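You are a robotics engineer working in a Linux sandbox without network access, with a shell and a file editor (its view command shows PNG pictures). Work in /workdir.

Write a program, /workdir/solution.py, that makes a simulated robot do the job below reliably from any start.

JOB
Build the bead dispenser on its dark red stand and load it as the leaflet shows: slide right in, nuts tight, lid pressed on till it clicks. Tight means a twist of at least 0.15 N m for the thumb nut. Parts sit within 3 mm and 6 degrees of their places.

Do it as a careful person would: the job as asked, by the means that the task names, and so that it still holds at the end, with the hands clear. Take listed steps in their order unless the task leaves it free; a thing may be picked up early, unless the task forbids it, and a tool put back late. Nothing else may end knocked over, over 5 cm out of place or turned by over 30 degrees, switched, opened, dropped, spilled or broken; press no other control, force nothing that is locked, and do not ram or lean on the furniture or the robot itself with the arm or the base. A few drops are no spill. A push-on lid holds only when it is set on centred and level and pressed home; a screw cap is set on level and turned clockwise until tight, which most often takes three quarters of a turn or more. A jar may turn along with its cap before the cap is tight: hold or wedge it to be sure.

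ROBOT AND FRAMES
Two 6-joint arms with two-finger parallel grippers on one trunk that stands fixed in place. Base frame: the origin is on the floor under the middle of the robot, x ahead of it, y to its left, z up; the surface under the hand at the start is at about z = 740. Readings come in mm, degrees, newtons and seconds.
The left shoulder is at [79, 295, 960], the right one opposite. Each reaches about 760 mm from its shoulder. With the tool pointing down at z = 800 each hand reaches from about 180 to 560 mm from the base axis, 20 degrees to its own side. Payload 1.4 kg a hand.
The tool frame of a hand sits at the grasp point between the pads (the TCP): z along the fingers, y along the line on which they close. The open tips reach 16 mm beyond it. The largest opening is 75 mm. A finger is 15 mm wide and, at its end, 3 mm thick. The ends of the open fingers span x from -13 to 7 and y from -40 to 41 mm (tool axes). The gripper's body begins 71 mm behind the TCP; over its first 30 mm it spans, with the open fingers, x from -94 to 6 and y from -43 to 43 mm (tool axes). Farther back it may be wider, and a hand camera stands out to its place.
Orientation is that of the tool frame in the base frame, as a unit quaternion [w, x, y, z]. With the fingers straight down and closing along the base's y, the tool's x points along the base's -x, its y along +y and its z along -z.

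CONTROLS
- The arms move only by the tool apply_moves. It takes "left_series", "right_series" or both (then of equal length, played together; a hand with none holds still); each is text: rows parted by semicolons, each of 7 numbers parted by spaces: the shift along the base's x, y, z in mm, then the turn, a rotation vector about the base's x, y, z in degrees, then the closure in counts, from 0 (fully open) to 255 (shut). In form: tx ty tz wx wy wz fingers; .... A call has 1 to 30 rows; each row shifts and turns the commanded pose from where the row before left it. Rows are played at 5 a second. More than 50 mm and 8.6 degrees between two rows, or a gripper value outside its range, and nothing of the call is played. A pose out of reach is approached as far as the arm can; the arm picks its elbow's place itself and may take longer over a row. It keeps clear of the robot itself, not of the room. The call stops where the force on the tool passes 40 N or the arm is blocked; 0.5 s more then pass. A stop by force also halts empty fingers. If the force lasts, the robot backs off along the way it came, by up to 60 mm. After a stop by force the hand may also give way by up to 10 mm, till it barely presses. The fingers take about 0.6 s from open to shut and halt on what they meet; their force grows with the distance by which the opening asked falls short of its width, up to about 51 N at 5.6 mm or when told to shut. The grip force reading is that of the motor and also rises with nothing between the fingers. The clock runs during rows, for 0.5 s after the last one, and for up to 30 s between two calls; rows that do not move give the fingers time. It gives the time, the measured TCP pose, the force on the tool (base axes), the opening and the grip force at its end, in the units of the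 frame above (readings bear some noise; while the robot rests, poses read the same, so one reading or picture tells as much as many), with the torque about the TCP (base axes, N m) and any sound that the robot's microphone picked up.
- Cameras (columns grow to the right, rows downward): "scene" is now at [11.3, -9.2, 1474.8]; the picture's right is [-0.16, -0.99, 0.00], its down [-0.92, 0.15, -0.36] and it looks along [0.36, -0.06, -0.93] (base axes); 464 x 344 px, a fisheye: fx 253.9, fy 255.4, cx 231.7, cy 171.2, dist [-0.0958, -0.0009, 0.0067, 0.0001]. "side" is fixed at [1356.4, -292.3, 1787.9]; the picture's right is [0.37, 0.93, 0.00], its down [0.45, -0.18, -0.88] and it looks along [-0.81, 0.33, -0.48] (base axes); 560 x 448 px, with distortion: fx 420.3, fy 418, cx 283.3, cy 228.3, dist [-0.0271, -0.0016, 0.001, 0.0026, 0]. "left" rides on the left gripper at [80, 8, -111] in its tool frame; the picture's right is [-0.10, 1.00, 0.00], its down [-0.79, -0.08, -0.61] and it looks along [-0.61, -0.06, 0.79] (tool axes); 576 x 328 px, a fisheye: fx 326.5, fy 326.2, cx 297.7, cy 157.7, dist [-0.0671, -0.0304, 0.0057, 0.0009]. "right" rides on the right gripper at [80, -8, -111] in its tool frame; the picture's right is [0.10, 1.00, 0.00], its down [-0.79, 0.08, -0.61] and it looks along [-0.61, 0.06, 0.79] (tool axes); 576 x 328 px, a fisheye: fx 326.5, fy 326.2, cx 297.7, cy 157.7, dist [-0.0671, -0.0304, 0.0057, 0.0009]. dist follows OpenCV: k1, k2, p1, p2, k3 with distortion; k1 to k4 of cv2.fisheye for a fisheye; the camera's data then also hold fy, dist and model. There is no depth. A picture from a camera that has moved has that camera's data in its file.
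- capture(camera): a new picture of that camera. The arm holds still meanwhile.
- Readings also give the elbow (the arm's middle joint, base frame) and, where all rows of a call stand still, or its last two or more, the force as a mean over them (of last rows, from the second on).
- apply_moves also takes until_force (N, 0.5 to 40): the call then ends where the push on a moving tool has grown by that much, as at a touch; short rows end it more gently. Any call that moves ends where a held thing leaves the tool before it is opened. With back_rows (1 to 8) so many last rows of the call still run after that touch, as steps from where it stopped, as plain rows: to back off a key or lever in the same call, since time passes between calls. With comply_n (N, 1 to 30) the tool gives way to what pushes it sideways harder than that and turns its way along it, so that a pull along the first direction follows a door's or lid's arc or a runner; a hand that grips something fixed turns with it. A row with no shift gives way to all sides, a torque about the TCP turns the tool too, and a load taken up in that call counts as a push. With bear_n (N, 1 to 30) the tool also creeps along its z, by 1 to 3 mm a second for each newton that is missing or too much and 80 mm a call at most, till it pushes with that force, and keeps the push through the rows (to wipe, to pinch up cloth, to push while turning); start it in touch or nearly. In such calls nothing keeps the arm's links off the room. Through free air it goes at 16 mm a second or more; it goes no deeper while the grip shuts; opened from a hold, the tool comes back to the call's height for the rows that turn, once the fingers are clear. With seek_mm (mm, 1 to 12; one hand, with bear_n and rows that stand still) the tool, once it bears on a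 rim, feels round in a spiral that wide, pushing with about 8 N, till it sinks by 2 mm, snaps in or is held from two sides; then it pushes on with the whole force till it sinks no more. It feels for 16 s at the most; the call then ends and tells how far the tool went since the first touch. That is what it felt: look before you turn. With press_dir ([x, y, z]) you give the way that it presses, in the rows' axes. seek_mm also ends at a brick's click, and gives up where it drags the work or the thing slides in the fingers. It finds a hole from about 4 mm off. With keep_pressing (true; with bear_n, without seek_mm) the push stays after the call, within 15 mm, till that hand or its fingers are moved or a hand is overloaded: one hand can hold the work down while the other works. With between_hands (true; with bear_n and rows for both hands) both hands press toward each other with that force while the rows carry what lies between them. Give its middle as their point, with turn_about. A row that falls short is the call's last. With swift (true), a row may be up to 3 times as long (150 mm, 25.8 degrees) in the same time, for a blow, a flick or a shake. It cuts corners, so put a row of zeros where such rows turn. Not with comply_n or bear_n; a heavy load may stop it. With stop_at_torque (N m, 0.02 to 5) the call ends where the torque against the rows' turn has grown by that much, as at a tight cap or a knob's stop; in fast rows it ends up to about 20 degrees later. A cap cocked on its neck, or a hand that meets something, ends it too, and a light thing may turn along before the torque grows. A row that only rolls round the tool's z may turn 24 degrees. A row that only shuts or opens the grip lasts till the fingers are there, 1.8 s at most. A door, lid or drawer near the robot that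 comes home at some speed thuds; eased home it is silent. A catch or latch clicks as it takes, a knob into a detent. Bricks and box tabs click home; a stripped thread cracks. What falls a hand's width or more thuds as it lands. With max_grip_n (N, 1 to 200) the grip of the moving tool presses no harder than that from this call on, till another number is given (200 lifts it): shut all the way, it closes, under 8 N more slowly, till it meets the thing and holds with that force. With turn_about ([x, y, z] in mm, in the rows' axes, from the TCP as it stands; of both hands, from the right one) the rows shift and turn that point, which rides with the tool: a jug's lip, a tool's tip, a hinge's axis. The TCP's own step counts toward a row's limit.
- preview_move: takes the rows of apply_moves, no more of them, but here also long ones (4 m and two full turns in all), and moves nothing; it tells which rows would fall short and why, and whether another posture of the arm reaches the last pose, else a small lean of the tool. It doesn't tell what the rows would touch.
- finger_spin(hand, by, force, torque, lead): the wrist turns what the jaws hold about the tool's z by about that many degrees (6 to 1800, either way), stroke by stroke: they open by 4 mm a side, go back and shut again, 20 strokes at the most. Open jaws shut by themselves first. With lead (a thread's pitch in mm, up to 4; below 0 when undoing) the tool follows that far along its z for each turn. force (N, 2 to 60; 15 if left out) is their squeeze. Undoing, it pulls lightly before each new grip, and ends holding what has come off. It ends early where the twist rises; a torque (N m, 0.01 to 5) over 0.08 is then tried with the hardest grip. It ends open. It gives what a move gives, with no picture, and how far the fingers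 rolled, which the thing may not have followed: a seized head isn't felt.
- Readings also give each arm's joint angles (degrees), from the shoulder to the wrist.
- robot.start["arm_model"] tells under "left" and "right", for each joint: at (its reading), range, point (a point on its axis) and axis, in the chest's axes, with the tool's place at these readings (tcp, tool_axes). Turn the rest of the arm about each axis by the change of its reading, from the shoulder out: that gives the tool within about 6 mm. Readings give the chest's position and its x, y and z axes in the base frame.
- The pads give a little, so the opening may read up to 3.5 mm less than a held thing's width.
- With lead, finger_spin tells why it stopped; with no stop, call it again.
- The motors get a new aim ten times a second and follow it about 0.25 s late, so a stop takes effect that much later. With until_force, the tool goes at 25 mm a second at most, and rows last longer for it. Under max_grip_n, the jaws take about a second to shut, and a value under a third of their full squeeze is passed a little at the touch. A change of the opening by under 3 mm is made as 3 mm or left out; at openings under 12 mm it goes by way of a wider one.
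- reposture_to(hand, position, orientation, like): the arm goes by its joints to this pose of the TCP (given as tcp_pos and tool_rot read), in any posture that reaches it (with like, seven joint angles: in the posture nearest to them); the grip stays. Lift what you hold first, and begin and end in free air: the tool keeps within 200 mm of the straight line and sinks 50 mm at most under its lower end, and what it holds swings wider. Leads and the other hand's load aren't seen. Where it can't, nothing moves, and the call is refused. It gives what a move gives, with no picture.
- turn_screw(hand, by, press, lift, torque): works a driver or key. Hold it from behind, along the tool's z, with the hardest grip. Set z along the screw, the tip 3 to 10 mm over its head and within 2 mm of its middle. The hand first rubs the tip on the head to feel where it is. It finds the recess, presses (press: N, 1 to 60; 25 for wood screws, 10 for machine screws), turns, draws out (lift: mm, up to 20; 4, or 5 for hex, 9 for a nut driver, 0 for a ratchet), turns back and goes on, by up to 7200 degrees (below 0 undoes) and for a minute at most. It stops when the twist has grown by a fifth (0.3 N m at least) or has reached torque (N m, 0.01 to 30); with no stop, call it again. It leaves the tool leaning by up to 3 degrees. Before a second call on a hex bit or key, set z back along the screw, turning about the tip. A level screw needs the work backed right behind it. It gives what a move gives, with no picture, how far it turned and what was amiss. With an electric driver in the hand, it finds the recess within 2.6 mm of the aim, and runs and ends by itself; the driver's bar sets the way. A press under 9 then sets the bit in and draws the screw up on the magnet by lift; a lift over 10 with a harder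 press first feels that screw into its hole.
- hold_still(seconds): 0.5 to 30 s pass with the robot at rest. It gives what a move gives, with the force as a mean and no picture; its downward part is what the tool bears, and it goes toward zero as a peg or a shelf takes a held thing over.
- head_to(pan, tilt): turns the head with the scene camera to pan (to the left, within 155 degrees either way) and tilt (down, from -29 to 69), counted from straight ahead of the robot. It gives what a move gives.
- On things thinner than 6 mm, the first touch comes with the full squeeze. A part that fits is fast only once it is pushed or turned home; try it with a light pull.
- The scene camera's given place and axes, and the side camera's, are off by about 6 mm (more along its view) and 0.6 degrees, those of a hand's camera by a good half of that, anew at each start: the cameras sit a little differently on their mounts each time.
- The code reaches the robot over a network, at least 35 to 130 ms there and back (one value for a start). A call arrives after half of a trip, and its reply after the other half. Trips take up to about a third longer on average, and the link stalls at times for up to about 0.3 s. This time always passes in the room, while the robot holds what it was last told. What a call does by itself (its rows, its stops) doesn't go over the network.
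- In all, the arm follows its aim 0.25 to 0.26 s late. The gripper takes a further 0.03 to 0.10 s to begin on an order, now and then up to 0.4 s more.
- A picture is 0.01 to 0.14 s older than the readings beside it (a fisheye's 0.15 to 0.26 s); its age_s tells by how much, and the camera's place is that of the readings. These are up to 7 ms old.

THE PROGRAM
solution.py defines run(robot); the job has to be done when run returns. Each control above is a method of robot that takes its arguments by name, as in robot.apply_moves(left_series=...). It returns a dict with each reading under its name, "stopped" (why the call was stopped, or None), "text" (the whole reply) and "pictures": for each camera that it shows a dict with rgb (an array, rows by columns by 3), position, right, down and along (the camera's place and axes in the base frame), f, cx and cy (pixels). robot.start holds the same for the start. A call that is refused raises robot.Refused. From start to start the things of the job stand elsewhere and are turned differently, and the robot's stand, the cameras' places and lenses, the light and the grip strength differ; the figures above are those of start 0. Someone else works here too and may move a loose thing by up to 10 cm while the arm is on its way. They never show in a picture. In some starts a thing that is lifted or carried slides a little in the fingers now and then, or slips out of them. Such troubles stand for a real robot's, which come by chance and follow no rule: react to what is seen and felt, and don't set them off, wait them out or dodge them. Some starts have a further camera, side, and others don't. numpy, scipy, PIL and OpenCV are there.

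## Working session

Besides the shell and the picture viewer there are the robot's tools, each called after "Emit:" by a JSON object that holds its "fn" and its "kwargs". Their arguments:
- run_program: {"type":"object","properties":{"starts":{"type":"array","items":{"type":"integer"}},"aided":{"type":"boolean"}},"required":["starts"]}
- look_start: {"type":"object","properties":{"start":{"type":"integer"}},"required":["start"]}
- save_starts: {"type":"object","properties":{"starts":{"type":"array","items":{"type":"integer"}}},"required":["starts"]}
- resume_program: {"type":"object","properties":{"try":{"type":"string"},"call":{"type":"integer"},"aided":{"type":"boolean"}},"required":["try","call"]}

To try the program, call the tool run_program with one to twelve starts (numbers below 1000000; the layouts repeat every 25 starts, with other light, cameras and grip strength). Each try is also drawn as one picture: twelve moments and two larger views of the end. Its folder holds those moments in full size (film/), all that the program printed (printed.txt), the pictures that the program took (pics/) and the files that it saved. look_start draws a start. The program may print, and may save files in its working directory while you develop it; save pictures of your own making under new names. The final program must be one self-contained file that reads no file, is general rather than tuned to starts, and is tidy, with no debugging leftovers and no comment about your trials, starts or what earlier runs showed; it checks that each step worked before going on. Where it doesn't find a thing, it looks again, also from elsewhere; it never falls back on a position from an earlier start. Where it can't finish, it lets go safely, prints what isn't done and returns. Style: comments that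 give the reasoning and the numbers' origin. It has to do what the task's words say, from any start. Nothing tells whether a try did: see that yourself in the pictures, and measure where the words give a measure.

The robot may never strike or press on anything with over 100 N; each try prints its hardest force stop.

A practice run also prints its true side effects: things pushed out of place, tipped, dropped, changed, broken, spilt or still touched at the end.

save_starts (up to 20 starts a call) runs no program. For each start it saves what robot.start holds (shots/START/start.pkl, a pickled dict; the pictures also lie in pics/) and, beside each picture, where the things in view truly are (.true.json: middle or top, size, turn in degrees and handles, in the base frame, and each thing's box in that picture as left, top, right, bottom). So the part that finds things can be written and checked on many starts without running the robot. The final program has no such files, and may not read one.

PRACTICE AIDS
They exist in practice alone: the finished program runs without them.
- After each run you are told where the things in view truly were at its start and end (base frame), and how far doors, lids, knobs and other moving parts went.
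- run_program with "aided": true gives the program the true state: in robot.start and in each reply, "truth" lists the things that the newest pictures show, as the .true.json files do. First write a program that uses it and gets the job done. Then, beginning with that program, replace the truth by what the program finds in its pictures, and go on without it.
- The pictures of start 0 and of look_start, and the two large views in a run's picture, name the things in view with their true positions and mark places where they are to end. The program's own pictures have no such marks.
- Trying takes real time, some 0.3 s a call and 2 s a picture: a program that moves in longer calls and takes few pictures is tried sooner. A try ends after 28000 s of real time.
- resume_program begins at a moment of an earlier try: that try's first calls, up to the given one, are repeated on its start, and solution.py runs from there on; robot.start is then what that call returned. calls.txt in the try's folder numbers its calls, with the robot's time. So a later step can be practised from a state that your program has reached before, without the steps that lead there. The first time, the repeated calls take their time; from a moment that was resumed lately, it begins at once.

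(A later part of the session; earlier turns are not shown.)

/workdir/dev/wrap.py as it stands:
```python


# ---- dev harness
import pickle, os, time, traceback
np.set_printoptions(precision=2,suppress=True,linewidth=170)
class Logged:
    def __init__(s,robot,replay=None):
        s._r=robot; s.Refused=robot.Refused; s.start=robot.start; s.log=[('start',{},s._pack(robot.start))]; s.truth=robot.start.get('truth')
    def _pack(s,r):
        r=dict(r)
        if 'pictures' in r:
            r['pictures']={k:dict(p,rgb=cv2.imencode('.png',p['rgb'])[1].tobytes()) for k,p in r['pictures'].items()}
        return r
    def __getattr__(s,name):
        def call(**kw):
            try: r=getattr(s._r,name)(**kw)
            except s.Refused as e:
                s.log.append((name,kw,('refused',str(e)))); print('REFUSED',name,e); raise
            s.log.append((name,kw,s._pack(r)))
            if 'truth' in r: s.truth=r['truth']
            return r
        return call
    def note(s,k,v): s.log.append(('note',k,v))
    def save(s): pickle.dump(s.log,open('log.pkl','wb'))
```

```bash
cd /workdir && ls runs/048_start201/pics | tail -40; cat src/g_find.py
```

```text
606_left.json
606_left.png
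611_left.json
611_left.png
614_left.json
614_left.png
616_left.json
616_left.png
621_left.json
621_left.png
625_left.json
625_left.png
627_left.json
627_left.png
629_left.json
629_left.png
635_left.json
635_left.png
641_left.json
641_left.png
646_left.json
646_left.png
650_left.json
650_left.png
652_left.json
652_left.png
654_left.json
654_left.png
660_left.json
660_left.png
665_left.json
665_left.png
667_left.json
667_left.png
669_left.json
669_left.png
675_left.json
675_left.png
679_left.json
679_left.png


# ------------------------------------------------------------------ searching

# What each kind shows from above, in the order of search, large before small:
# how many there are, the height of the top, its half length, half width and
# corner radius, and its colour. The wooden rest matters as the beads' support.
TOPS = {"cover": (1, 6, 54, 36, 4, PURPLE), "slide": (1, 19, 67, 17, 0, WOOD),
        "rest": (1, 11, 75, 25, 0, WOOD), "lid": (1, 10, 0, 0, 21, PURPLE),
        "cup": (1, 16, 0, 0, 22, GREEN), "bead": (3, 12, 0, 0, 10.5, PURPLE),
        "nut": (2, 12, 0, 0, 11, BRASS), "tube": (1, 78, 0, 0, 19, WHITE)}
# Only the tube and the nuts topple when they fall. Per kind: what it then shows from above,
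# how far from its foot its middle is, and the turns and tilts (from its radii) to be tried.
TOPPLED = {"tube": ((1, 20, 38, 12, 3, WHITE), 41, [(0, 85), (180, 85)]),
           "nut": (TOPS["nut"], 7, [(0, 180), *itertools.product(range(0, 360, 30), (52, 90))])}


def toppled(kind, middle, turn, tilt):
    return upright(middle, turn) @ pose(R=rot([0, tilt, 0])) @ pose(-TOPPLED[kind][1] * UP)


def correlate(image, kernel):
    return cv2.filter2D(np.float32(image), -1, np.float32(kernel), borderType=cv2.BORDER_CONSTANT)


def hints(view, stand, top, others, within=999):
    """The places and yaws, `within` mm of the stand, at which a view looks most like `top`.

    The picture is mapped onto the level of that top, where it has its true
    outline, and is matched by the direction of its edges and by colour.
    """
    _, level, a, b, corner, colour = top
    pitch = 4 if a else 2
    grid = apply(stand, area_grid(pitch) + level * UP)
    local = apply(inv(view.T), grid)
    uv = view.lens.project(local)
    free = ~np.isin(view.expected(others), (HAND, RED, colour))
    free = sample(cv2.erode(np.float32(free), np.ones((2, 2))), uv / 4)
    free *= view.lens.shows(local) & (norm(local) < 600)

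    def mapped(image):
        return sample(cv2.GaussianBlur(image, (0, 0), 0.3 * pitch), uv)

    # Squaring the gradient as a complex number drops its sign and keeps its direction.
    image = mapped(view.mixed)
    slope = (cv2.Sobel(image, -1, 1, 0) + 1j * cv2.Sobel(image, -1, 0, 1)) / 8
    slope = (slope * slope).sum(-1) / (0.7 * image[..., 0] + 0.15) ** 2
    slope *= ramp(np.abs(slope) ** 0.5, 0.01, 0.06) * free / (np.abs(slope) + 1e-9)
    # Brass and clear plastic mirror anything, but aren't purple, green or red.
    plain = colour in (BRASS, WHITE)
    look = -mapped(view.looks[[PURPLE, GREEN, RED]].sum(0)) if plain else mapped(view.looks[colour]) * free
    steps = pitch * np.arange(-int((a + corner + 14) / pitch), int((a + corner + 14) / pitch) + 1)
    patch = np.stack([*np.meshgrid(steps, steps), 0 * np.outer(steps, steps)], -1)
    yaws, merits = np.arange(0, 180 if a else 1, 10), []
    for yaw in yaws:
        out = gaps(patch, [(0, 0, yaw, a, b, corner, 999)], table=False)
        rim, inside, band = np.exp(-0.5 * (out / pitch) ** 2), out < 0, (out > 2) & (out < 10)
        rim = rim / rim.sum() * np.exp(2j * np.arctan2(*np.gradient(out)))
        merits.append(correlate(slope.real, rim.real) + correlate(slope.imag, rim.imag)
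                      + correlate(look, inside / inside.sum() - (0 if plain else 0.7) * band / band.sum()))
    best, found = np.max(merits, 0) * (norm(grid - stand[:3, 3]) < within), []
    while len(found) < 5 and best.max() > (0.4 if plain else 0.65):
        i, j = np.unravel_index(best.argmax(), best.shape)
        found.append((grid[i, j], yaw_of(stand) + yaws[np.argmax([m[i, j] for m in merits])]))
        best[norm(grid - grid[i, j]) < b + corner + 4] = 0
    return found


def likeness(view, kind, fit, others):
    """How like the part a fitted outline is, from 0 to 1, and the share of it in sight."""
    inside, outside, share = view.colour_match(SHAPES[kind], fit.T, TOPS[kind][5], others)
    if kind == "nut" and tilt_of(fit.T) < 30:
        # Brass shows anything from black to white, but the bore is darker than the face.
        bore_and_face = np.vstack([NUT_TOP * UP, circle(7, NUT_TOP, n=12)[:, :3]])
        dark = view.at(view.looks[DARK], apply(fit.T, bore_and_face))
        return fit.score * ramp(dark[0] - np.median(dark[1:]), 0, 0.4), share
    if kind == "tube":
        # The clear body leaves only faint edges; the collar has next to no colour.
        vivid = view.at(view.vivid, apply(fit.T, circle(17, 80)[:, :3])).mean()
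        return min(1.0, 1.25 * fit.score) * ramp(vivid, 0.4, 0.2), share
    # Glare pales the large flat tops of the cover and the wooden parts.
    full = 0.8 if kind == "cup" else 0.5 if kind in ROUND else 0.3
    return fit.score * ramp(inside - 0.5 * outside, 0, full), share


class Finder(Cell):

    def lookouts(self, arm, cells):
        """Hand poses to search from, and how well each shows each cell, from 0 to 1."""
        out, swing, height, turn, lean = np.array(list(itertools.product(
            (220, 300, 380, 460), range(-75, 61, 15), (150, 210), (-70, -35, 0, 35, 70), (-20, 0))), float).T
        swing *= SIDE[arm.side]
        points = shoulder(arm.side) * [1, 1, 0] + np.c_[
            out * np.cos(np.radians(swing)), out * np.sin(np.radians(swing)), TABLE + height]
        hands = hand_at(points, swing + turn, lean)
        hands = hands[(arm.slack(hands) > 6) & (points[:, 0] > 230)
                      & (clearance(hands, hand_balls(arm.side, 0), self.obstacles()) > 45)]
        cameras, lens = hands @ arm.mount, arm.lens
        # The shut fingers, widened by half a small part, hide the same pixels from everywhere.
        rays = lens.coarse_rays()
        free = first_hits(rays.reshape(-1, 3), hand_solids(0) @ arm.mount)[0] < 0
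        free = cv2.erode(np.float32(free.reshape(rays.shape[:2]) & lens.shows(rays)), np.ones((9, 9)))
        local, back = apply(inv(cameras), cells), cameras[:, None, :3, 3] - cells
        worth = sample(free, lens.project(local) / 4)
        worth *= ramp(norm(back), 540, 330) * ramp(back[..., 2] / norm(back), 0.45, 0.75)
        for z in (25, 50, 75):
            worth *= gaps(cells + back * z / back[..., 2:], [self.block()]) > 5
        return hands, worth

    def resting(self, view, point, yaw):
        """The pose of a part whose top shows at `point`: on the rest, the board or the table."""
        ray = (point - view.T[:3, 3]) / (point[2] - view.T[2, 3])
        for support in [p.prisms()[0] for p in self.parts if p.kind == "rest"] + [self.board()]:
            p = point + ray * (support[6] - TABLE)
            if gaps(p * [1, 1, 0], [support], table=False) < 0:
                return upright([p[0], p[1], support[6]], yaw)
        return upright([point[0], point[1], TABLE], yaw)

    def upright_poses(self, view, kind):
        """The poses that a view hints at for a part that stands on the table."""
        return [self.resting(view, point, yaw + turn)
                for point, yaw in hints(view, self.stand, TOPS[kind], self.others())
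                for turn in ((0, 180) if kind == "slide" else (0,))]

    def fallen_poses(self, view, kind):
        """The poses that a view hints at for a part that has fallen on the stand, or on its side."""
        deck = shifted(self.stand, (BLOCK_TOP if kind in ("slide", "cover") else COVER_TOP) * UP)
        # To stay up there it has to be over the block. That rules out the slide's purple knob.
        poses = [upright([*point[:2], deck[2, 3]], yaw + turn)
                 for point, yaw in hints(view, deck, TOPS[kind], [], 90)
                 if gaps(point * [1, 1, 0], [self.block()], table=False) < 0
                 for turn in ((0, 180) if kind == "slide" else (0,))]
        if kind in TOPPLED:
            top, _, ways = TOPPLED[kind]
            poses += [toppled(kind, point - 2 * UP, yaw + turn, tilt)
                      for point, yaw in hints(view, self.stand, top, self.others()) for turn, tilt in ways]
        return poses

    def rate(self, views, kind, T, fallen):
        """How like a part at T the views look, from 0 to 1, and its pose in the best of them."""
        others, total, weights, best = self.others(), 0.0, 0.3, (0.0, T)
        doubt = [5, 5, 4, 6, 6, 8] if fallen else [4, 4, 1, 0.2, 0.2, 0.01 if kind in ROUND else 5]
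        for view in views:
            top = apply(inv(view.T) @ T, TOPS[kind][1] * UP)
            if norm(top) < 600 and view.lens.shows(top, -20):
                shifts = (-4, 0, 4) if kind == "nut" and not fallen else (0,)
                fit = view.fit_around(SHAPES[kind], T, doubt, shifts, others, 5.5)
                like, share = likeness(view, kind, fit, others)
                weight = ramp(share, 0.3, 0.9) * ramp(norm(top), 620, 350) * (fit.count >= 15)
                total, weights = total + like * weight, weights + weight
                best = max(best, (like * weight, fit.T), key=lambda b: b[0])
        return total / weights, best[1]

    def candidates(self, views, kind, memory, fallen):
        """Rated poses of a kind; `memory` keeps what each view alone makes of its hints."""
        for view in views:
            if (view, kind, fallen) not in memory:
                poses = self.fallen_poses(view, kind) if fallen else self.upright_poses(view, kind)
                memory[view, kind, fallen] = [self.rate([view], kind, T, fallen) for T in poses]
        found, rated = [], [p for view in views for p in memory[view, kind, fallen]]
        for rating, T in sorted(rated, key=lambda p: -p[0]):
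            if rating > 0.12 and len(found) < 6 and self.is_new(kind, T, [other for _, other in found]):
                found.append(self.rate(views, kind, T, fallen))
        return found

    def is_new(self, kind, T, poses=()):
        """Whether T is apart from `poses` and from the known parts; no two fit within 14 mm."""
        taken = [*poses, *(p.T for p in self.parts if p.kind == kind)]
        return all(norm(T[:3, 3] - other[:3, 3]) > 14 for other in taken)

    def missing(self, kind):
        return TOPS[kind][0] - sum(p.kind == kind for p in self.parts)

    def identify(self, views, least, memory, lost):
        """Adds the missing parts that are rated over `least`; gives the places of likely others."""
        unsure = []
        for kind in filter(self.missing, TOPS):
            found = self.candidates(views, kind, memory, False)
            if lost and kind != "rest":
                # A toppled nut or tube rolls in circles, so it stays near where it fell.
                found += [(rating * ramp(norm(T[:2, 3] - lost[0][:2]), 400, 200), T)
                          for rating, T in self.candidates(views, kind, memory, True)]
            print("  cand", kind, [(round(r, 2), T[:3, 3].round(), round(tilt_of(T))) for r, T in sorted(found, key=lambda p: -p[0])[:3]])  # DEV
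            # A nut that stands also rates up to 0.55 as one that lies, but not the other way round.
            found.sort(key=lambda p: 0.2 * (tilt_of(p[1]) > 30) - p[0])
            for rating, T in found[:self.missing(kind)]:
                if rating > least and self.is_new(kind, T):
                    self.parts.append(Part(kind, levelled(kind, T)))
                else:
                    unsure.append(T[:3, 3])
        return unsure

    def map_clutter(self, views):
        """Marks where the table is bare, and where only strong colour has shown 14 mm above it."""
        points = apply(self.stand, area_grid(8).reshape(-1, 3) + 14 * UP)
        for view in views:
            free = cv2.erode(np.float32(view.expected(self.others()) == NOTHING), np.ones((4, 4)))
            local = apply(inv(view.T), points)
            seen = (view.at(free, points, 4) > 0.5) & view.lens.shows(local) & (norm(local) < 500)
            seen &= self.bare <= 0
            self.bare[seen] = np.where(view.at(view.vivid, points)[seen] > 0.42, -1, 1)

    def search(self, lost=(), strict=False):
        """Looks until all missing parts are found; first around the places of those `lost`.

        Each view is taken from where most of what is still unseen shows, so
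        that a part hidden by the stand or by glare is seen from another side.
        """
        cells = apply(self.stand, area_grid(20).reshape(-1, 3))
        cells = cells[np.minimum(radius("left", cells), radius("right", cells)) < 720]

        def around(places, width):
            return sum(np.exp(-(norm(cells[:, :2] - p[:2]) / width) ** 2) for p in places)

        weights = ramp(norm(cells - self.stand[:3, 3]), 800, 300) * (0.03 if lost else 1) + around(lost, 110)
        spots = [(arm, *self.lookouts(arm, cells)) for arm in self.arms.values()]
        views, memory = [], {}
        for count in range(1, 25):
            arm, hands, worth = max(spots, key=lambda s: (s[2] @ weights).max())
            k = (worth @ weights).argmax()
            weights *= 1 - 0.8 * worth[k]
            worth[k] = 0
            arm.closure = 255
            self.travel(arm, hands[k])
            views.append(self.look(arm, learn=True))
            if count >= (2 if lost else 8) and count % 2 == 0:
                # Parts rate 0.5 to 0.9 and look-alikes under 0.35. With many views less
                # has to do, unless it is in doubt whether a part is missing at all.
                least = 0.45 if strict or count < 14 else 0.33 if count < 20 else 0.25
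                unsure = self.identify(views, least, memory, lost)
                weights += 10 * weights.mean() * around(unsure, 30)
                if not any(map(self.missing, TOPS)):
                    break
        self.map_clutter(views)
        absent = [kind for kind in TOPS if kind != "rest" and self.missing(kind)]
        if absent:
            raise Stuck("can't find: " + ", ".join(absent))

    def look_again(self, part):
        """Searches for a part, starting from where it was last."""
        self.parts.remove(part)
        self.search([part.T[:3, 3]])
        self.inspect([p for p in self.parts if p.kind == part.kind][-1])

    def inspect(self, part):
        """Finds out which way up a nut is that may have fallen.

        From afar or from one side it looks much the same in all of them, so every
        way is fitted in three close views, at first widely and then narrowly.
        """
        if part.kind != "nut":
            return
        _, half, ways = TOPPLED["nut"]
        middle, views, others = apply(part.T, half * UP), [], self.others(part)
        close = (200, 40), (200, 60), (240, 70), (320, 45), (400, 35)
        for arm, turn in itertools.product(self.nearest_first(middle), (0, 45, -45)):
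            arm.closure = 0
            if len(views) < 3 and self.look_at(arm, middle, turn, close):
                views.append(self.look(arm))
        for shifts in ((-7, 0, 7), (-2, 2)) if views else ():
            guesses = [toppled("nut", middle, turn, tilt) for turn, tilt in [(0, 0)] + ways]
            options = [[view.fit_around(part.shape, T, [3, 3, 2, 1, 1, 8], shifts, others) for view in views]
                       for T in guesses]
            fits = max(options, key=lambda option: sum(fit.score for fit in option))
            weights = [fit.score ** 2 + 1e-6 for fit in fits]
            middle = np.average([apply(fit.T, half * UP) for fit in fits], 0, weights)
            part.T = levelled("nut", pose(middle, fits[np.argmax(weights)].T[:3, :3]) @ pose(-half * UP))
            print("  INSPECT", middle, round(tilt_of(part.T)), [round(fit.score, 2) for fit in fits])  # DEV
```

```bash
cd /workdir && cat src/i_job.py
```

```text
# -------------------------------------------------------------------- the job

class Guesses:
    """Where a hole may truly be, counted from where the pictures put it.

    They are off by about 2 mm along the line of sight and by 0.7 mm across it;
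    one time in four, when little of the stand shows, by 2.5 mm to any side.
    """

    def __init__(self, arm, place):
        normal, sight = np.random.default_rng(0).normal, place[:3, 3] - (arm.hand @ arm.mount)[:3, 3]
        self.spots = normal(0, 0.7, (2000, 3)) + np.outer(normal(0, 2, 2000), sight / norm(sight))
        self.spots[::4, :2] += normal(0, 2.5, (500, 2))
        self.odds, self.heights, self.best = np.ones(2000), [], np.zeros(3)

    @property
    def level(self):
        """The height of the rim."""
        return max(self.heights, default=0.0)

    def missed(self, at, on_top=False):
        """A part sent to the best guess has come to rest at `at`, so the hole is over a
        millimetre from both. If it rests flat `on_top`, its height also tells the error
        along the line of sight."""
        for spot, kept in ((at, 0.25), (self.best, 0.6)):
            self.odds *= np.maximum(kept, ramp(norm(self.spots[:, :2] - spot[:2]), 0.4, 1.5))
        self.heights += [at[2]] * bool(on_top)
        odds = self.odds
        if self.heights:
            odds = odds * (0.05 + np.exp(-0.5 * ((self.spots[:, 2] - self.level) / 0.5) ** 2))
        near = np.exp(-0.5 * (norm(self.spots[:400, None, :2] - self.spots[:, :2]) / 0.8) ** 2)
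        self.best = self.spots[(near @ odds).argmax()] * [1, 1, 0]


class Job(Handler):

    def prepare(self):
        """Finds the stand, calibrates both arms on it and finds the parts."""
        for arm in self.arms.values():
            self.park(arm)
        best = Fit(None)
        for pan, tilt in ((0, 55), (-30, 55), (30, 55), (0, 42), (-50, 45), (50, 45)):
            self.robot.head_to(pan=pan, tilt=tilt)
            time.sleep(0.3)
            picture = self.robot.capture(camera="scene")["pictures"]["scene"]
            best = max(best, self.find_stand(View(picture, camera_pose(picture))), key=lambda fit: fit.score)
            print("stand", best.score, None if best.T is None else (best.T[:3, 3], yaw_of(best.T)))  # DEV
            if best.score > 0.6:
                break
        if best.score < 0.3:
            raise Stuck("can't find the stand")
        self.stand = upright([*best.T[:2, 3], TABLE], yaw_of(best.T))
        for arm in self.arms.values():
            if not any(self.calibrate(arm) for _ in range(2)):
                raise Stuck(f"the {arm.side} camera can't make out the stand")
            print(arm.side, "mount", difference(arm.mount, arm.nominal), "off", arm.errors)  # DEV
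        self.search()

    def feel_around(self, arm, T, rocking):
        """Takes the held part twice round T, out to 2.5 mm; a long one also rocks by a degree."""
        spiral = zip(np.linspace(1, 2.5, 14), np.arange(1, 15) * np.pi / 3.5)
        offsets = [[r * np.cos(t), r * np.sin(t), 0, 0, 0, rocking * np.sin(1.5 * t)] for r, t in spiral]
        arm.go(*[nudged(T, x) @ inv(arm.grasp) for x in offsets], T @ inv(arm.grasp))

    def place_at(self, arm, rim, long):
        """Where a picture shows the held part, counted from `rim`; of a `long` one the higher end counts."""
        self.check_grasp(arm, self.look(arm))
        at = difference(arm.held.T, rim)[:3]
        if long:
            at[2] = apply(arm.held.T, arm.held.balls()[:, :3] * [1, 1, 0])[:, 2].max() - rim[2, 3]
        return at

    def gauge(self, arm, rim, guesses):
        """Sets the held nut on top of its stud, 4 mm off the middle, to see how high that is.

        A picture may be 3 mm wrong about a nut's height, and it sinks by only 5.
        """
        guesses.best = 4 * arm.hand[:3, 1]
        self.line_up(arm, shifted(rim, guesses.best + 5 * UP))
        self.lower(arm, shifted(rim, guesses.best - 8 * UP))
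        at = self.place_at(arm, rim, False)
        print("  GAUGE", at, self.true_error(arm.held))  # DEV
        guesses.missed(at, 2.5 < norm(at[:2]) < 6.5 and abs(at[2]) < 4.5)
        self.lift_off(arm, guesses.level - at[2])

    def lift_off(self, arm, sunk):
        """Takes the held part, which is `sunk` mm below a rim, straight up to 6 mm above it."""
        arm.bias[:] = 0
        self.carry(arm, shifted(arm.held.T, (6 + sunk) * UP))

    def insert(self, arm, goal, entry, depth, lever=0.0):
        """Gets the held part, which hovers there, past the rim `entry` mm above its place.

        It is lined up and sent `depth` mm farther. The arm gives, so if it lands
        on the rim it just stays there. It is then circled a little, and if that
        doesn't help, lifted and tried again where the hole now most likely is.
        """
        rim, nut = shifted(goal, entry * UP), arm.held.kind == "nut"
        guesses = Guesses(arm, rim)
        if nut:
            self.gauge(arm, rim, guesses)
        for _ in range(10):
            aim = shifted(rim, guesses.best)
            self.line_up(arm, shifted(aim, (guesses.level + 5) * UP), lever)
            low = self.lower(arm, shifted(aim, (guesses.level - depth) * UP))
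            for circled in (False, True):
                if circled:
                    self.feel_around(arm, low, rocking=lever > 0)
                    self.lower(arm, shifted(aim, (guesses.level - depth) * UP))
                at = self.place_at(arm, rim, lever > 0)
                print("  PECK", difference(aim, rim)[:2], circled, "at", at, arm.reply[arm.side + "_force"], self.true_error(arm.held))  # DEV
                # In the hole a part is now at least 4 mm lower than on the rim. A deep
                # hole allows for a surer test: the part has to follow on to 13 mm.
                near, needed = norm(at[:2]) < 4, 7 if entry > 13 else 2.7
                if near and entry > 13 and at[2] < -1.2:
                    self.lower(arm, shifted(aim, -13 * UP))
                    at = self.place_at(arm, rim, lever > 0)
                    print("  DEEP", at, self.true_error(arm.held))  # DEV
                if near and at[2] < guesses.level - needed:
                    return
                guesses.missed(at, near and nut)
            self.lift_off(arm, guesses.level - at[2])
        raise Lost(self.put_back(arm), "it didn't go in, and needs a new grip")

    def confirm(self, arm, part, place, within=2.5):
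        """Whether a part shows in its place, from where the hand is or from other sides.

        A seated part shows up to 2 mm off and one that is perched on a rim 3 mm
        or more, so all clear views count, and not just the best.
        """
        doubt, others, errors = [2, 2, 1, 2, 2, 0.01 if part.kind in ROUND else 2], self.others(part), []
        for turn in (None, 35, -35, 0, 70, -70):
            if turn is not None and not self.look_at(arm, place[:3, 3], turn):
                continue
            fit = self.look(arm).fit(part.shape, place, doubt, others, 5.5)
            error = difference(fit.T, place)
            print("  left", part.kind, round(fit.score, 2), fit.count, error, self.true_error(Part(part.kind, fit.T)))  # DEV
            if fit.score > 0.35 and fit.count >= 25 and not arm.view.hidden(part.shape, place, others):
                errors.append(max(norm(error[:3]) / within, norm(error[3:]) / 4.5))
                if np.mean(errors) < 1:
                    return True
        return False

    def leave(self, arm, place):
        """Lets go. Gives the part if it stays in its place, else notes where it is."""
        part = arm.held
        self.let_go(arm)
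        if self.confirm(arm, part, place):
            part.T, part.done = place, True
            return part
        doubt = [6, 6, 6, 8, 8, 0.01 if part.kind in ROUND else 6]
        fit = arm.view.fit_around(part.shape, place, doubt, (-8, 0, 8), self.others(part), 8)
        if fit.score < 0.5:
            raise Lost(part, "it didn't stay in its place")
        part.T = fit.T
        self.inspect(part)
        return None

    def merge(self, part):
        """From now on a fitted part counts toward the stand's outline."""
        self.stand_shape = self.stand_shape.joined(part.shape, apply(inv(self.stand), part.T[:3, 3]))
        part.shape = None

    def fit_slide(self):
        # Its far end is hard to see, so it is lowered in 10 mm short of the channel's
        # end and then pushed 6 mm past it; the arm gives by that much.
        arm, goal = self.fetch("slide", [self.on_stand(SLIDE_HOME + 10, 0, CHANNEL_FLOOR)])
        self.bring(arm, shifted(goal, 27 * UP))
        self.insert(arm, goal, BLOCK_TOP - CHANNEL_FLOOR, 7, lever=60)
        self.carry(arm, goal)
        for x in (-6, -2.5):
            self.carry(arm, self.on_stand(SLIDE_HOME + x, 0, CHANNEL_FLOOR))
        part = self.leave(arm, self.on_stand(SLIDE_HOME, 0, CHANNEL_FLOOR))
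        if part:
            self.merge(part)
        return part

    def fit_cover(self):
        arm, goal = self.fetch("cover", [self.on_stand(0, 0, BLOCK_TOP, yaw) for yaw in (0, 180)])
        self.bring(arm, shifted(goal, 21 * UP))
        self.insert(arm, goal, STUD_TOP - BLOCK_TOP, 7, lever=53)
        self.carry(arm, shifted(goal, -2 * UP))
        part = self.leave(arm, goal)
        if part:
            self.merge(part)
        return part

    def fit_nut(self, stud):
        """Sets a nut on a stud, where it sinks freely by 5 mm, and screws it down."""
        place = self.on_stand(*stud, COVER_TOP)
        arm, goal = self.fetch("nut", [place])
        self.bring(arm, shifted(goal, 15 * UP))
        self.insert(arm, goal, STUD_TOP - COVER_TOP, 8)
        self.carry(arm, shifted(goal, (NUT_STARTED - 2) * UP))
        nut = self.leave(arm, shifted(place, NUT_STARTED * UP))
        if nut:
            nut.T = place
            if not any(self.tighten(nut) for _ in range(3)):
                raise Stuck("a nut doesn't get tight")
            self.merge(nut)
        return nut

    def stroke_range(self, nut):
        """The arm and lean that can swing farthest about a nut, and the ends of that swing."""
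        best = (-np.inf,)
        for arm in self.arms.values():
            cost = grip_costs(arm, "nut", nut.T, self.obstacles(nut), spare=5)
            for lean in LEANS[LEANS >= 0]:
                free = np.tile(cost[:, LEANS == lean].ravel() - lean / 10 < 4, 2)
                for i, yaw in enumerate(YAWS):
                    n = np.argmin(np.r_[free[i:i + 25], False])
                    if n > 4 and n - lean / 8 > best[0]:
                        best = n - lean / 8, arm, lean, yaw, YAWS[i] + 5 * (n - 1)
        if len(best) == 1:
            raise Stuck("no hand can turn the nut")
        return best[1:]

    def tighten(self, nut):
        """Turns a nut clockwise, stroke by stroke, until it resists with over 0.2 N m.

        The hand leans, so it swings about the stud instead of rolling its wrist.
        A free nut reads only the joints' friction, about 0.07 N m. On a seated
        one the pads slip over the knurl, and the twist swings between next to
        nothing and 0.4 to 0.7 N m. So near the end of the thread, which takes 6
        turns, it is read every 6 degrees, and three high readings mean tight.
        """
        arm, lean, low, high = self.stroke_range(nut)
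        print("TIGHTEN", arm.side, lean, low, high)  # DEV

        def at(yaw, above):
            return shifted(grip_pose("nut", nut.T, yaw, lean), above * UP)

        def twist_felt():
            return arm.reply[arm.side + "_ft_torque"][2]

        yaw, turns, free, hard, wary = (low + high) / 2, 0.0, [0.1], 0, True
        arm.closure = closure_for(32)
        self.sight(arm, at(yaw, 35))
        self.follow(arm, at(yaw, 30))
        self.look(arm)
        arm.go(at(yaw, 3))
        self.look(arm)
        while hard < 3 and turns < 10:
            arm.go(*[at(a, 2) for a in np.linspace(yaw, high, 5)], step=36)
            arm.resync(0.4)
            arm.jaws(0, max_grip_n=200)
            if arm.opening < 15:
                break
            hard, limit = 0, np.median(free) + 0.21
            if wary or turns > 5.7:
                for yaw in np.arange(high - 6, low - 1, -6):
                    arm.go(at(yaw, 1), step=15)
                    hard += twist_felt() > limit
                    print("     tq", yaw, twist_felt(), arm.opening)  # DEV
                    if hard == 3 or arm.opening < 15:
                        break
                wary = hard > 0
            else:
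                stopped = arm.go(*[at(a, 1) for a in np.linspace(high, low, 5)], step=28, stop_at_torque=0.3)
                yaw = low + wrap(yaw_of(arm.hand @ inv(at(low, 0))))
                wary = bool(stopped) or twist_felt() > limit - 0.08
                free += [twist_felt()] * (not wary)
            turns += max(high - yaw, 20) / 360
            print("  turn", round(high - yaw), round(turns, 1), hard, arm.opening, arm.reply[arm.side + "_ft_torque"], arm.reply[arm.side + "_force"], (arm.reply["stopped"] or "")[:60])  # DEV
            arm.jaws(32)
        arm.jaws(32)
        arm.go(at(yaw, HOVER))
        # Should it resist early, a picture has to show that it is down on the cover.
        return hard == 3 and (turns > 5.5 or self.confirm(arm, nut, nut.T))

    def fit_cup(self):
        place = self.on_stand(*RING, BOARD_TOP)
        arm, goal = self.fetch("cup", [place])
        # The fingertips have to stay above the ring.
        hand = inv(arm.grasp)
        if hand[2, 3] - tip_depth(180 - tilt_of(hand)) < RING_TOP - BOARD_TOP - 0.5:
            raise Lost(self.put_back(arm), "it rode up in the fingers, and needs a new grip")
        # On its way down it passes within a millimetre of the chute's lip, 26 mm up.
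        outward = -0.8 * self.stand[:3, 1]
        self.bring(arm, shifted(goal, 30 * UP))
        self.line_up(arm, shifted(goal, 30 * UP + outward))
        self.carry(arm, shifted(goal, 12 * UP + outward))
        self.insert(arm, goal, RING_TOP - BOARD_TOP, 8)
        return self.leave(arm, goal)

    def fit_tube(self):
        arm, goal = self.fetch("tube", [self.on_stand(0, 0, COVER_TOP)])
        self.bring(arm, shifted(goal, 20 * UP))
        self.insert(arm, goal, SOCKET_TOP - COVER_TOP, 7)
        self.lower(arm, shifted(goal, -3 * UP))
        return self.leave(arm, goal)

    @property
    def tube(self):
        return next(part for part in self.parts if part.kind == "tube")

    def over_tube(self, arm, goal):
        """Brings the held part above `goal`, and gives that pose set right by the
        tube's mouth: the tube has a degree or two of play in its socket."""
        self.bring(arm, shifted(goal, 10 * UP))
        tube, mouth = self.tube, [0, 0, TUBE_TOP - COVER_TOP]
        fit = arm.view.fit(tube.shape, tube.T, [0.8, 0.8, 0.7, 0.8, 0.8, 0.01], self.others(tube), 5.5)
        print("  mouth", round(fit.score, 2), fit.count, apply(fit.T, mouth) - apply(tube.T, mouth))  # DEV
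        return shifted(goal, apply(fit.T, mouth) - apply(tube.T, mouth)) if fit.score > 0.3 else goal

    def load_bead(self):
        arm, goal = self.fetch("bead", [self.on_stand(0, 0, TUBE_TOP + 2)])
        # Opening fingers would catch the tube's rim, so their tips stay 6 mm above it.
        hand = goal @ inv(arm.grasp)
        tips = hand[2, 3] - tip_depth(180 - tilt_of(hand)) - TABLE - TUBE_TOP
        goal = self.over_tube(arm, shifted(goal, max(0, 6 - tips) * UP))
        bead = arm.held
        try:
            self.line_up(arm, goal)
            self.let_go(arm)
        except Lost:
            # The mouth is 5 mm wider than a bead all round, so one that slips here falls in.
            if norm(bead.T[:2, 3] - goal[:2, 3]) > 5:
                raise
        bead.T, bead.done, bead.shape = self.on_stand(0, 0, CHANNEL_FLOOR), True, None
        if not self.confirm(arm, self.tube, self.tube.T, 4):
            raise Stuck("the tube is no longer in its socket")
        return bead

    def count_beads(self):
        """Checks that the tube holds all three beads, and loads any that went astray."""
        if self.third_bead_shows():
            return True
        counted = next(part for part in self.parts if part.kind == "bead" and part.done)
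        self.parts.remove(counted)
        try:
            self.search([self.stand[:3, 3]], strict=True)
        except Stuck:
            print("The top bead doesn't show in the tube, but none lies about either.")
            self.parts.append(counted)
            return True
        self.attempt(self.load_bead)
        return False

    def third_bead_shows(self):
        """Whether the pile of beads reaches above the socket, which takes all three.

        From 15 degrees above, the purple cover isn't in the background. The milky wall
        pales the bead and shifts its hue, so its lack of green is compared with that
        higher up: a bead adds 0.1 to 0.3, and what is behind the tube under 0.07.
        """
        top = apply(self.stand, [0, 0, CHANNEL_FLOOR + 5 * BEAD + 3])
        for turn, arm in itertools.product((0, 35, -35), self.nearest_first(top)):
            if self.look_at(arm, top, turn, ((240, 15), (300, 15), (380, 15))):
                view = self.look(arm)
                rings = [view.at(view.rgb, top + circle(3, z, n=8)[:, :3]).mean(0) for z in (0, 18, 25, 32)]
                bead, *empty = ((r + b - 2 * g) / (r + b + 0.01) for r, g, b in rings)
                print("  PILE", arm.side, turn, round(bead, 2), round(np.median(empty), 2))  # DEV
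                if bead > np.median(empty) + 0.09:
                    return True
        return False

    def fit_lid(self):
        """Presses the lid on until it clicks, which takes about 13 N."""
        arm, goal = self.fetch("lid", [self.on_stand(0, 0, LID_HOME)])
        goal = self.over_tube(arm, goal)
        # The push drives a leaning hand outward, at 45 degrees by over a millimetre.
        guesses, drift = Guesses(arm, goal), 1.7 * arm.hand[:3, 2] * [1, 1, 0]
        for _ in range(10):
            aim = shifted(goal, guesses.best - drift)
            self.line_up(arm, shifted(aim, 11 * UP))
            self.lower(arm, shifted(aim, -2 * UP))
            # On the tube's rim it stays 5.8 mm up; over it, it sinks to the catch.
            at = difference(arm.hand @ arm.grasp, goal)[:3]
            print("  PECK", difference(aim, goal)[:2], "at", at, self.true_error(arm.held))  # DEV
            if at[2] < 4.5 and "snap" not in arm.reply["text"]:
                self.lower(arm, shifted(aim, -36 * UP), 32)
            if "snap" in arm.reply["text"]:
                lid = arm.held
                self.let_go(arm)
                if not self.confirm(arm, lid, goal, 4):
                    raise Stuck("the lid clicked, but doesn't show on the tube")
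                return lid
            guesses.missed(at)
            arm.bias[:] = 0
        raise Lost(self.put_back(arm), "it didn't click, and needs a new grip")

    def attempt(self, step):
        """Repeats a step until it has worked; a lost part is searched for first."""
        for _ in range(6):
            try:
                if step():
                    return
            except Lost as trouble:
                print("Looking again for the", trouble)
                self.look_again(trouble.part)
        raise Stuck("it went wrong six times")

    def withdraw(self):
        """Sets down what a hand still holds, and parks both hands."""
        moves = [functools.partial(self.put_back, arm) for arm in self.arms.values() if arm.held]
        for move in moves + [functools.partial(self.park, arm) for arm in self.arms.values()]:
            try:
                move()
            except (Lost, Stuck, self.robot.Refused) as trouble:
                print(f"Trouble while withdrawing ({trouble}).")


def run(robot):
    job = Job(robot)
    steps = [("slide", job.fit_slide), ("cover", job.fit_cover)]
    steps += [(f"nut {n}", functools.partial(job.fit_nut, stud)) for n, stud in enumerate(STUDS, 1)]
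    steps += [("catch cup", job.fit_cup), ("tube", job.fit_tube)]
    steps += [(f"bead {n}", job.load_bead) for n in (1, 2, 3)]
    steps += [("count of the beads", job.count_beads), ("lid", job.fit_lid)]
    try:
        job.prepare()
        while steps:
            print("STEP", steps[0][0], job.arms["left"].reply["clock"])  # DEV
            job.attempt(steps[0][1])
            steps.pop(0)
        print("Done: the dispenser is built and loaded.")
    except (Stuck, robot.Refused, np.linalg.LinAlgError) as trouble:
        print(f"Stopped ({trouble}). Not done:", ", ".join(name for name, _ in steps))
    job.withdraw()
```

```bash
cd /workdir && cat build.sh; ls dev src; cat dev/harness.py 2>/dev/null | head -150; cat runs/048_start201/printed.txt
```

```text
#!/bin/bash
# ./build.sh -> final file (DEV lines stripped);  ./build.sh dev -> with the logging harness
cd /workdir
if [ "$1" = dev ]; then (echo 'import os; os.environ["OPENBLAS_NUM_THREADS"]="1"'; cat src/*.py dev/wrap.py dev/main.py) > solution.py
else cat src/*.py | grep -v '# DEV$' > solution.py; fi
python3 -m py_compile solution.py && wc -l solution.py
dev:
brief.py
cache_prep.py
common.py
crops.py
drops.py
e1.py
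e2.py
e3.py
e4.py
e5.py
e6.py
e7.py
e8.py
farlid.py
farlid2.py
harvest.py
hook.py
hv.py
lib0.py
main.py
mc.py
negpile.py
numbered.py
nutclass.py
nutdrops.py
nutfix.py
paths.py
pecks.py
pics.py
pile.py
refind.py
replay.py
search_test.py
shapecal.py
stops.py
sub.py
sum.sh
sv.py
tools.py
topple.py
truth.py
vis0.py
wrap.py
zoom.py

src:
a_geom.py
b_shapes.py
c_vision.py
d_arm.py
e_plan.py
f_cell.py
g_find.py
h_handle.py
i_job.py
Stopped (no hand can take the bead to its place). Not done: bead 3, count of the beads, lid
```

```bash
cd /workdir && cat src/f_cell.py
```

```text
# ------------------------------------------------------------- the workplace

ROUND = ("nut", "cup", "tube", "bead", "lid")


def area_grid(pitch):
    """Table points in the stand's frame: the bench in front of the leaflets."""
    x, y = np.meshgrid(np.arange(-460, 581, pitch), np.arange(-360, 161, pitch))
    return np.stack([x, y, 0 * x], -1).astype(float)


class Part:
    def __init__(self, kind, T):
        self.kind, self.shape, self.T, self.done = kind, SHAPES[kind], T, False

    def prisms(self):
        T = self.T
        if self.kind == "slide":
            return [prism(T, half=(67.4, 16.9), top=21.4), prism(T, 56.5, corner=8, top=37)]
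        if self.kind == "cover":
            return [prism(T, half=(58, 40), top=6), prism(T, corner=17.5, top=20.7)]
        if self.kind == "rest":
            return [prism(T, half=(75, 25), top=12)]
        r, top = {"nut": (11, 14), "cup": (22, 18.6), "tube": (20, 82),
                  "bead": (10, 20), "lid": (21, 13)}[self.kind]
        return [prism(T, corner=r, top=top)]

    def balls(self):
        """Balls, in the part's frame, that cover its underside."""
        if self.kind == "slide":
            return np.array([(x, y, 5, 5) for x in np.linspace(-64, 64, 7) for y in (-13, 13)])
        if self.kind == "cover":
            return np.array([(x, y, 3, 3) for x in np.linspace(-56, 56, 5) for y in (-38, 0, 38)])
        r = GRIPS[self.kind][1] / 2 - 4
        return np.c_[circle(r, 4, n=6)[:, :3], np.full(6, 4)]


class Cell:
    """The two arms, the stand and the parts, as far as they are known."""

    def __init__(self, robot):
        self.robot = robot
        self.arms = {side: Arm(robot, side) for side in SIDE}
        self.stand, self.stand_shape = None, stand_shape()
        self.parts = []
        self.bare = np.zeros(area_grid(8).size // 3)    # 1: bare table, -1: clutter, 0: not seen

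    def on_stand(self, x, y, z, yaw=0.0):
        return self.stand @ upright([x, y, z], yaw)

    def block(self):
        return prism(self.stand, half=(59.8, 39.8), top=BLOCK_TOP)

    def board(self):
        return prism(self.stand, y=-29, half=(75, 78.8), top=BOARD_TOP)

    def obstacles(self, *but):
        # The robot's own beam, 8 mm larger than the head camera shows it. All places count
        # from the stand's first sighting, so the beam is shifted as the arms' bases are.
        shift = np.mean([arm.errors[6:8] for arm in self.arms.values()], 0)
        S, found = self.stand, [prism(np.eye(4), *shift, (180, 423), top=888)]
        if S is None:
            return found
        found += [self.block(), self.board(), prism(S, 34, -41.5, (13.5, 11.5), top=30)]
        found += [prism(S, x, y, corner=3, top=STUD_TOP) for x, y in STUDS]
        # The leaflets and a tray of samples stand in a row behind the stand.
        found += [prism(S, 250, 210, (350, 30), top=275), prism(S, -210, 245, (110, 100), top=85)]
        held = [arm.held for arm in self.arms.values()]
        for part in self.parts:
            if part not in but and part not in held:
                found += part.prisms()
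        return found

    def clutter(self, point, within=75):
        """Things near a point that the fingers should rather not touch: the board, the
        ring and whatever else was seen, taken to be as high as a capsule cup."""
        cells = apply(self.stand, area_grid(8).reshape(-1, 3)[self.bare < 0])
        cells = cells[norm(cells[:, :2] - point[:2]) < within]
        seen = [prism(pose(c), corner=3, top=28) for c in cells]
        return [self.board(), prism(self.stand, *RING, corner=25, top=RING_TOP)] + seen

    def others(self, *but):
        """Shapes and poses of all that may hide something from a camera, the stand first."""
        loose = [(p.shape, p.T) for p in self.parts if p not in but and p.shape]
        return [(self.stand_shape, self.stand)] + loose

    # ------------------------------------------------------------ moving about

    def balls(self, arm):
        """The hand, opened as it is or is about to be, and what it holds."""
        balls = hand_balls(arm.side, max(arm.opening, 75 * (1 - arm.closure / 255)))
        if arm.held:
            own = arm.held.balls()
            balls = np.vstack([balls, np.c_[apply(arm.grasp, own[:, :3]), own[:, 3]]])
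        return balls

    def travel(self, arm, goal):
        """Takes the hand to a pose in free air, with the other arm out of the way."""
        for other in self.arms.values():
            if other is not arm:
                self.park(other)
        return self.follow(arm, goal)

    def follow(self, arm, goal):
        """Tells whether the hand got to `goal`; if it doesn't at once, it tries higher ways."""
        for lowest in (0, 110, 230):
            far = difference(goal, arm.hand)
            if norm(far[:3]) > 220 or norm(far[3:]) > 32:
                arm.local, arm.anchored = np.eye(4), False
            arm.bias = np.zeros(6)
            path = route(arm, arm.hand, goal, self.balls(arm), self.obstacles(), lowest)
            # Three of the path's steps to a row, but a gentle start and end.
            n = len(path)
            chosen = sorted({1, 2, *range(4, n - 3, 3), n - 3, n - 2, n - 1} & set(range(n)))
            stopped = arm.go(*path[chosen], step=40)
            # Friction and sag leave a hand up to 5 mm and 4 degrees behind.
            lag = difference(arm.aim, arm.read)
            if not stopped and norm(lag[:3]) < 8 and norm(lag[3:]) < 4.5:
                arm.resync(0.4)
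                return True
            print("LAG", lag, stopped)  # DEV
            if not stopped:
                # It may press on something, so it backs off.
                arm.go(*path[:-8:-1])
                arm.resync(1)
        return False

    def park(self, arm):
        s = SIDE[arm.side]
        place = shoulder(arm.side) + [130, 225 * s, 40]
        if norm(arm.hand[:3, 3] - place) > 30:
            self.follow(arm, hand_at(place, 60 * s, 0))

    # --------------------------------------------------------------- calibration

    def measure_mount(self, arm, views):
        """Places the camera in the hand by the outline of the fingers."""
        doubt, information, total = [4, 4, 4, 0.3, 0.3, 0.3], np.zeros((6, 6)), np.zeros(6)
        for view in views:
            view.T, view.hand = arm.nominal, None
            fit = view.fit_around(finger_shape(view.opening), np.eye(4), doubt, (-4, 0, 4), spread=8)
            if fit.score > 0.5:
                weight = np.linalg.inv(fit.cov)
                information += weight
                total += weight @ difference(fit.T, np.eye(4))
        if not information.any():
            return False
        arm.mount = inv(nudged(np.eye(4), np.linalg.solve(information, total))) @ arm.nominal
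        return True

    def anchor(self, arm, view, q, learn=False):
        """Sets a view right by the stand, as far as that is in sight."""
        shape, others, centre = self.stand_shape, self.others()[1:], view.hand[:3, 3]
        if not arm.sightings:
            fit = view.fit_around(shape, self.stand, [12, 12, 8, 3, 3, 4], (-16, 0, 16), others, 11)
        elif arm.anchored:
            fit = view.fit(shape, self.stand, [1.2, 1.2, 1, 0.3, 0.3, 0.3], others, 4, centre)
        else:
            doubt = np.array([2, 2, 2, 0.6, 0.6, 0.6]) * (2 if len(arm.sightings) < 3 else 1)
            fit = view.fit(shape, self.stand, doubt, others, 8, centre)
        view.anchor = fit  # DEV
        # A fit that starts from an anchored pose can't stray far, so less evidence will do.
        least = 0.4 if arm.anchored and fit.count > 50 else 0.55
        if fit.count < (12 if arm.anchored else 40) or fit.score < least:
            return
        if learn and fit.count >= 40:
            fit = view.fit(shape, fit.T, [9, 9, 9, 4, 4, 4], others, 2)
        view.move_to(self.stand @ inv(fit.T) @ view.T)
        if learn and fit.count >= 40:
            arm.learn(q, view.hand, Fit(self.stand, cov=fit.cov))
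        arm.anchored = True

    def look(self, arm, learn=False):
        """A view from the hand, as true as the stand in it can make it."""
        view = arm.picture()
        self.anchor(arm, view, arm.angles(), learn)
        arm.seen_at(view.hand)
        return view

    def viewpoint(self, arm, target, distance, elevation, turn=0.0):
        """A hand pose within reach whose camera looks at `target`, or None.

        The camera looks down by `elevation`, and `turn` degrees to the left of
        the way from the shoulder. The fingers hide the middle of the picture's
        far half, so the target is put 10 degrees to the near side of its axis.
        """
        yaw = bearing(arm.side, target) + turn
        T = hand_at([0, 0, 0], yaw, 90 - elevation - 37.7 + 10)
        sight = upright([0, 0, 0], yaw)[:3, :3] @ rot([0, elevation, 0]) @ [distance, 0, 0]
        T = shifted(T, target - sight - (T @ arm.mount)[:3, 3])
        free = clearance(T[None], hand_balls(arm.side, 75), self.obstacles())[0] > 30
        return T if free and arm.slack(T) > 4 else None

    def look_at(self, arm, point, turn, ways=((230, 50), (280, 42), (340, 35), (420, 30))):
        """Takes the hand to where it sees a point, at one of the distances and elevations `ways`."""
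        spots = (self.viewpoint(arm, point, d, e, turn * share) for share in (1, 0.5, 0) for d, e in ways)
        spot = next((T for T in spots if T is not None), None)
        return spot is not None and self.travel(arm, spot)

    def nearest_first(self, point):
        return sorted(self.arms.values(), key=lambda arm: radius(arm.side, point))

    def sight(self, arm, hand):
        """Anchors the arm on its way to the pose `hand`.

        A leaning hand's camera looks over the stand rather than at it. So it
        looks from a little farther back or with less lean, but from as near to
        that pose as will show 130 samples of the stand's outline.
        """
        ahead, aside, higher, steeper = (0, -50, -100, -150), (0, -60, 60), (0, 40, -30), (0, 13, 26)
        changes = np.array(list(itertools.product(ahead, aside, higher, steeper)), float)
        level = rot((yaw_of(hand @ upright([0, 0, 0], 90)) + 90) * UP)
        options = pose(hand[:3, 3] + changes[:, :3] @ level.T,
                       rot(np.outer(changes[:, 3], level[:, 1])) @ hand[:3, :3])
        fine = (arm.slack(options) > 3) & (clearance(options, self.balls(arm), self.obstacles()) > 20)
        costs, best, view = norm(changes * [0.2, 0.2, 0.2, 0.9]), (0.0, hand), arm.view
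        for k in sorted(np.flatnonzero(fine), key=lambda k: costs[k]):
            if 130 - costs[k] > best[0]:
                view.hand, view.T, view.opening = options[k], options[k] @ arm.mount, arm.opening
                around = view.surroundings([(arm.held.shape, options[k] @ arm.grasp)] if arm.held else [])
                merit = min(len(view.visible_edges(self.stand_shape, self.stand, around)[0]), 130) - costs[k]
                best = max(best, (merit, options[k]), key=lambda option: option[0])
        print("  sight", round(best[0]), difference(best[1], hand))  # DEV
        self.travel(arm, best[1])
        return self.look(arm, learn=True)

    def calibrate(self, arm):
        """Looks at the stand from three sides, each time with another opening."""
        target, views = apply(self.stand, [0, -15, 45]), []
        ways = [(280, 50), (320, 42), (380, 35), (450, 32), (530, 28), (620, 26)]
        for turn, opening in ((0, 75), (40, 50), (-40, 30)):
            spots = (self.viewpoint(arm, target, d, e, turn * share) for d, e in ways for share in (1, 0.6))
            spot = next((T for T in spots if T is not None), None)
            if spot is not None:
                arm.closure = closure_for(opening)
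                self.travel(arm, spot)
                views.append((arm.picture(), arm.angles()))
        self.measure_mount(arm, [view for view, _ in views])
        for view, q in views:
            view.hand, arm.anchored = arm.model(q), False
            view.T = view.hand @ arm.mount
            self.anchor(arm, view, q, learn=True)
        arm.local, arm.anchored = np.eye(4), False
        return bool(arm.sightings)

    def find_stand(self, view):
        """The best fit of the stand to any dark red patch of about its size."""
        _, _, stats, middles = cv2.connectedComponentsWithStats((view.looks[RED] > 0.5).astype(np.uint8))
        best = Fit(None)
        for stat, middle in zip(stats[1:], middles[1:]):
            p = view.on_level(middle, TABLE + 50)
            area = stat[4] * (norm(p - view.T[:3, 3]) / view.lens.f[0]) ** 2
            if 2500 < area < 25000 and norm(p[:2]) < 950 and p[0] > 100:
                for yaw in range(-180, 1, 20):
                    guess = upright([p[0], p[1], TABLE], yaw)
                    fit = view.fit(self.stand_shape, guess, [20, 20, 3, 0.3, 0.3, 15])
                    if fit.count > 60 and fit.score > best.score:
                        best = fit
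        return best
```

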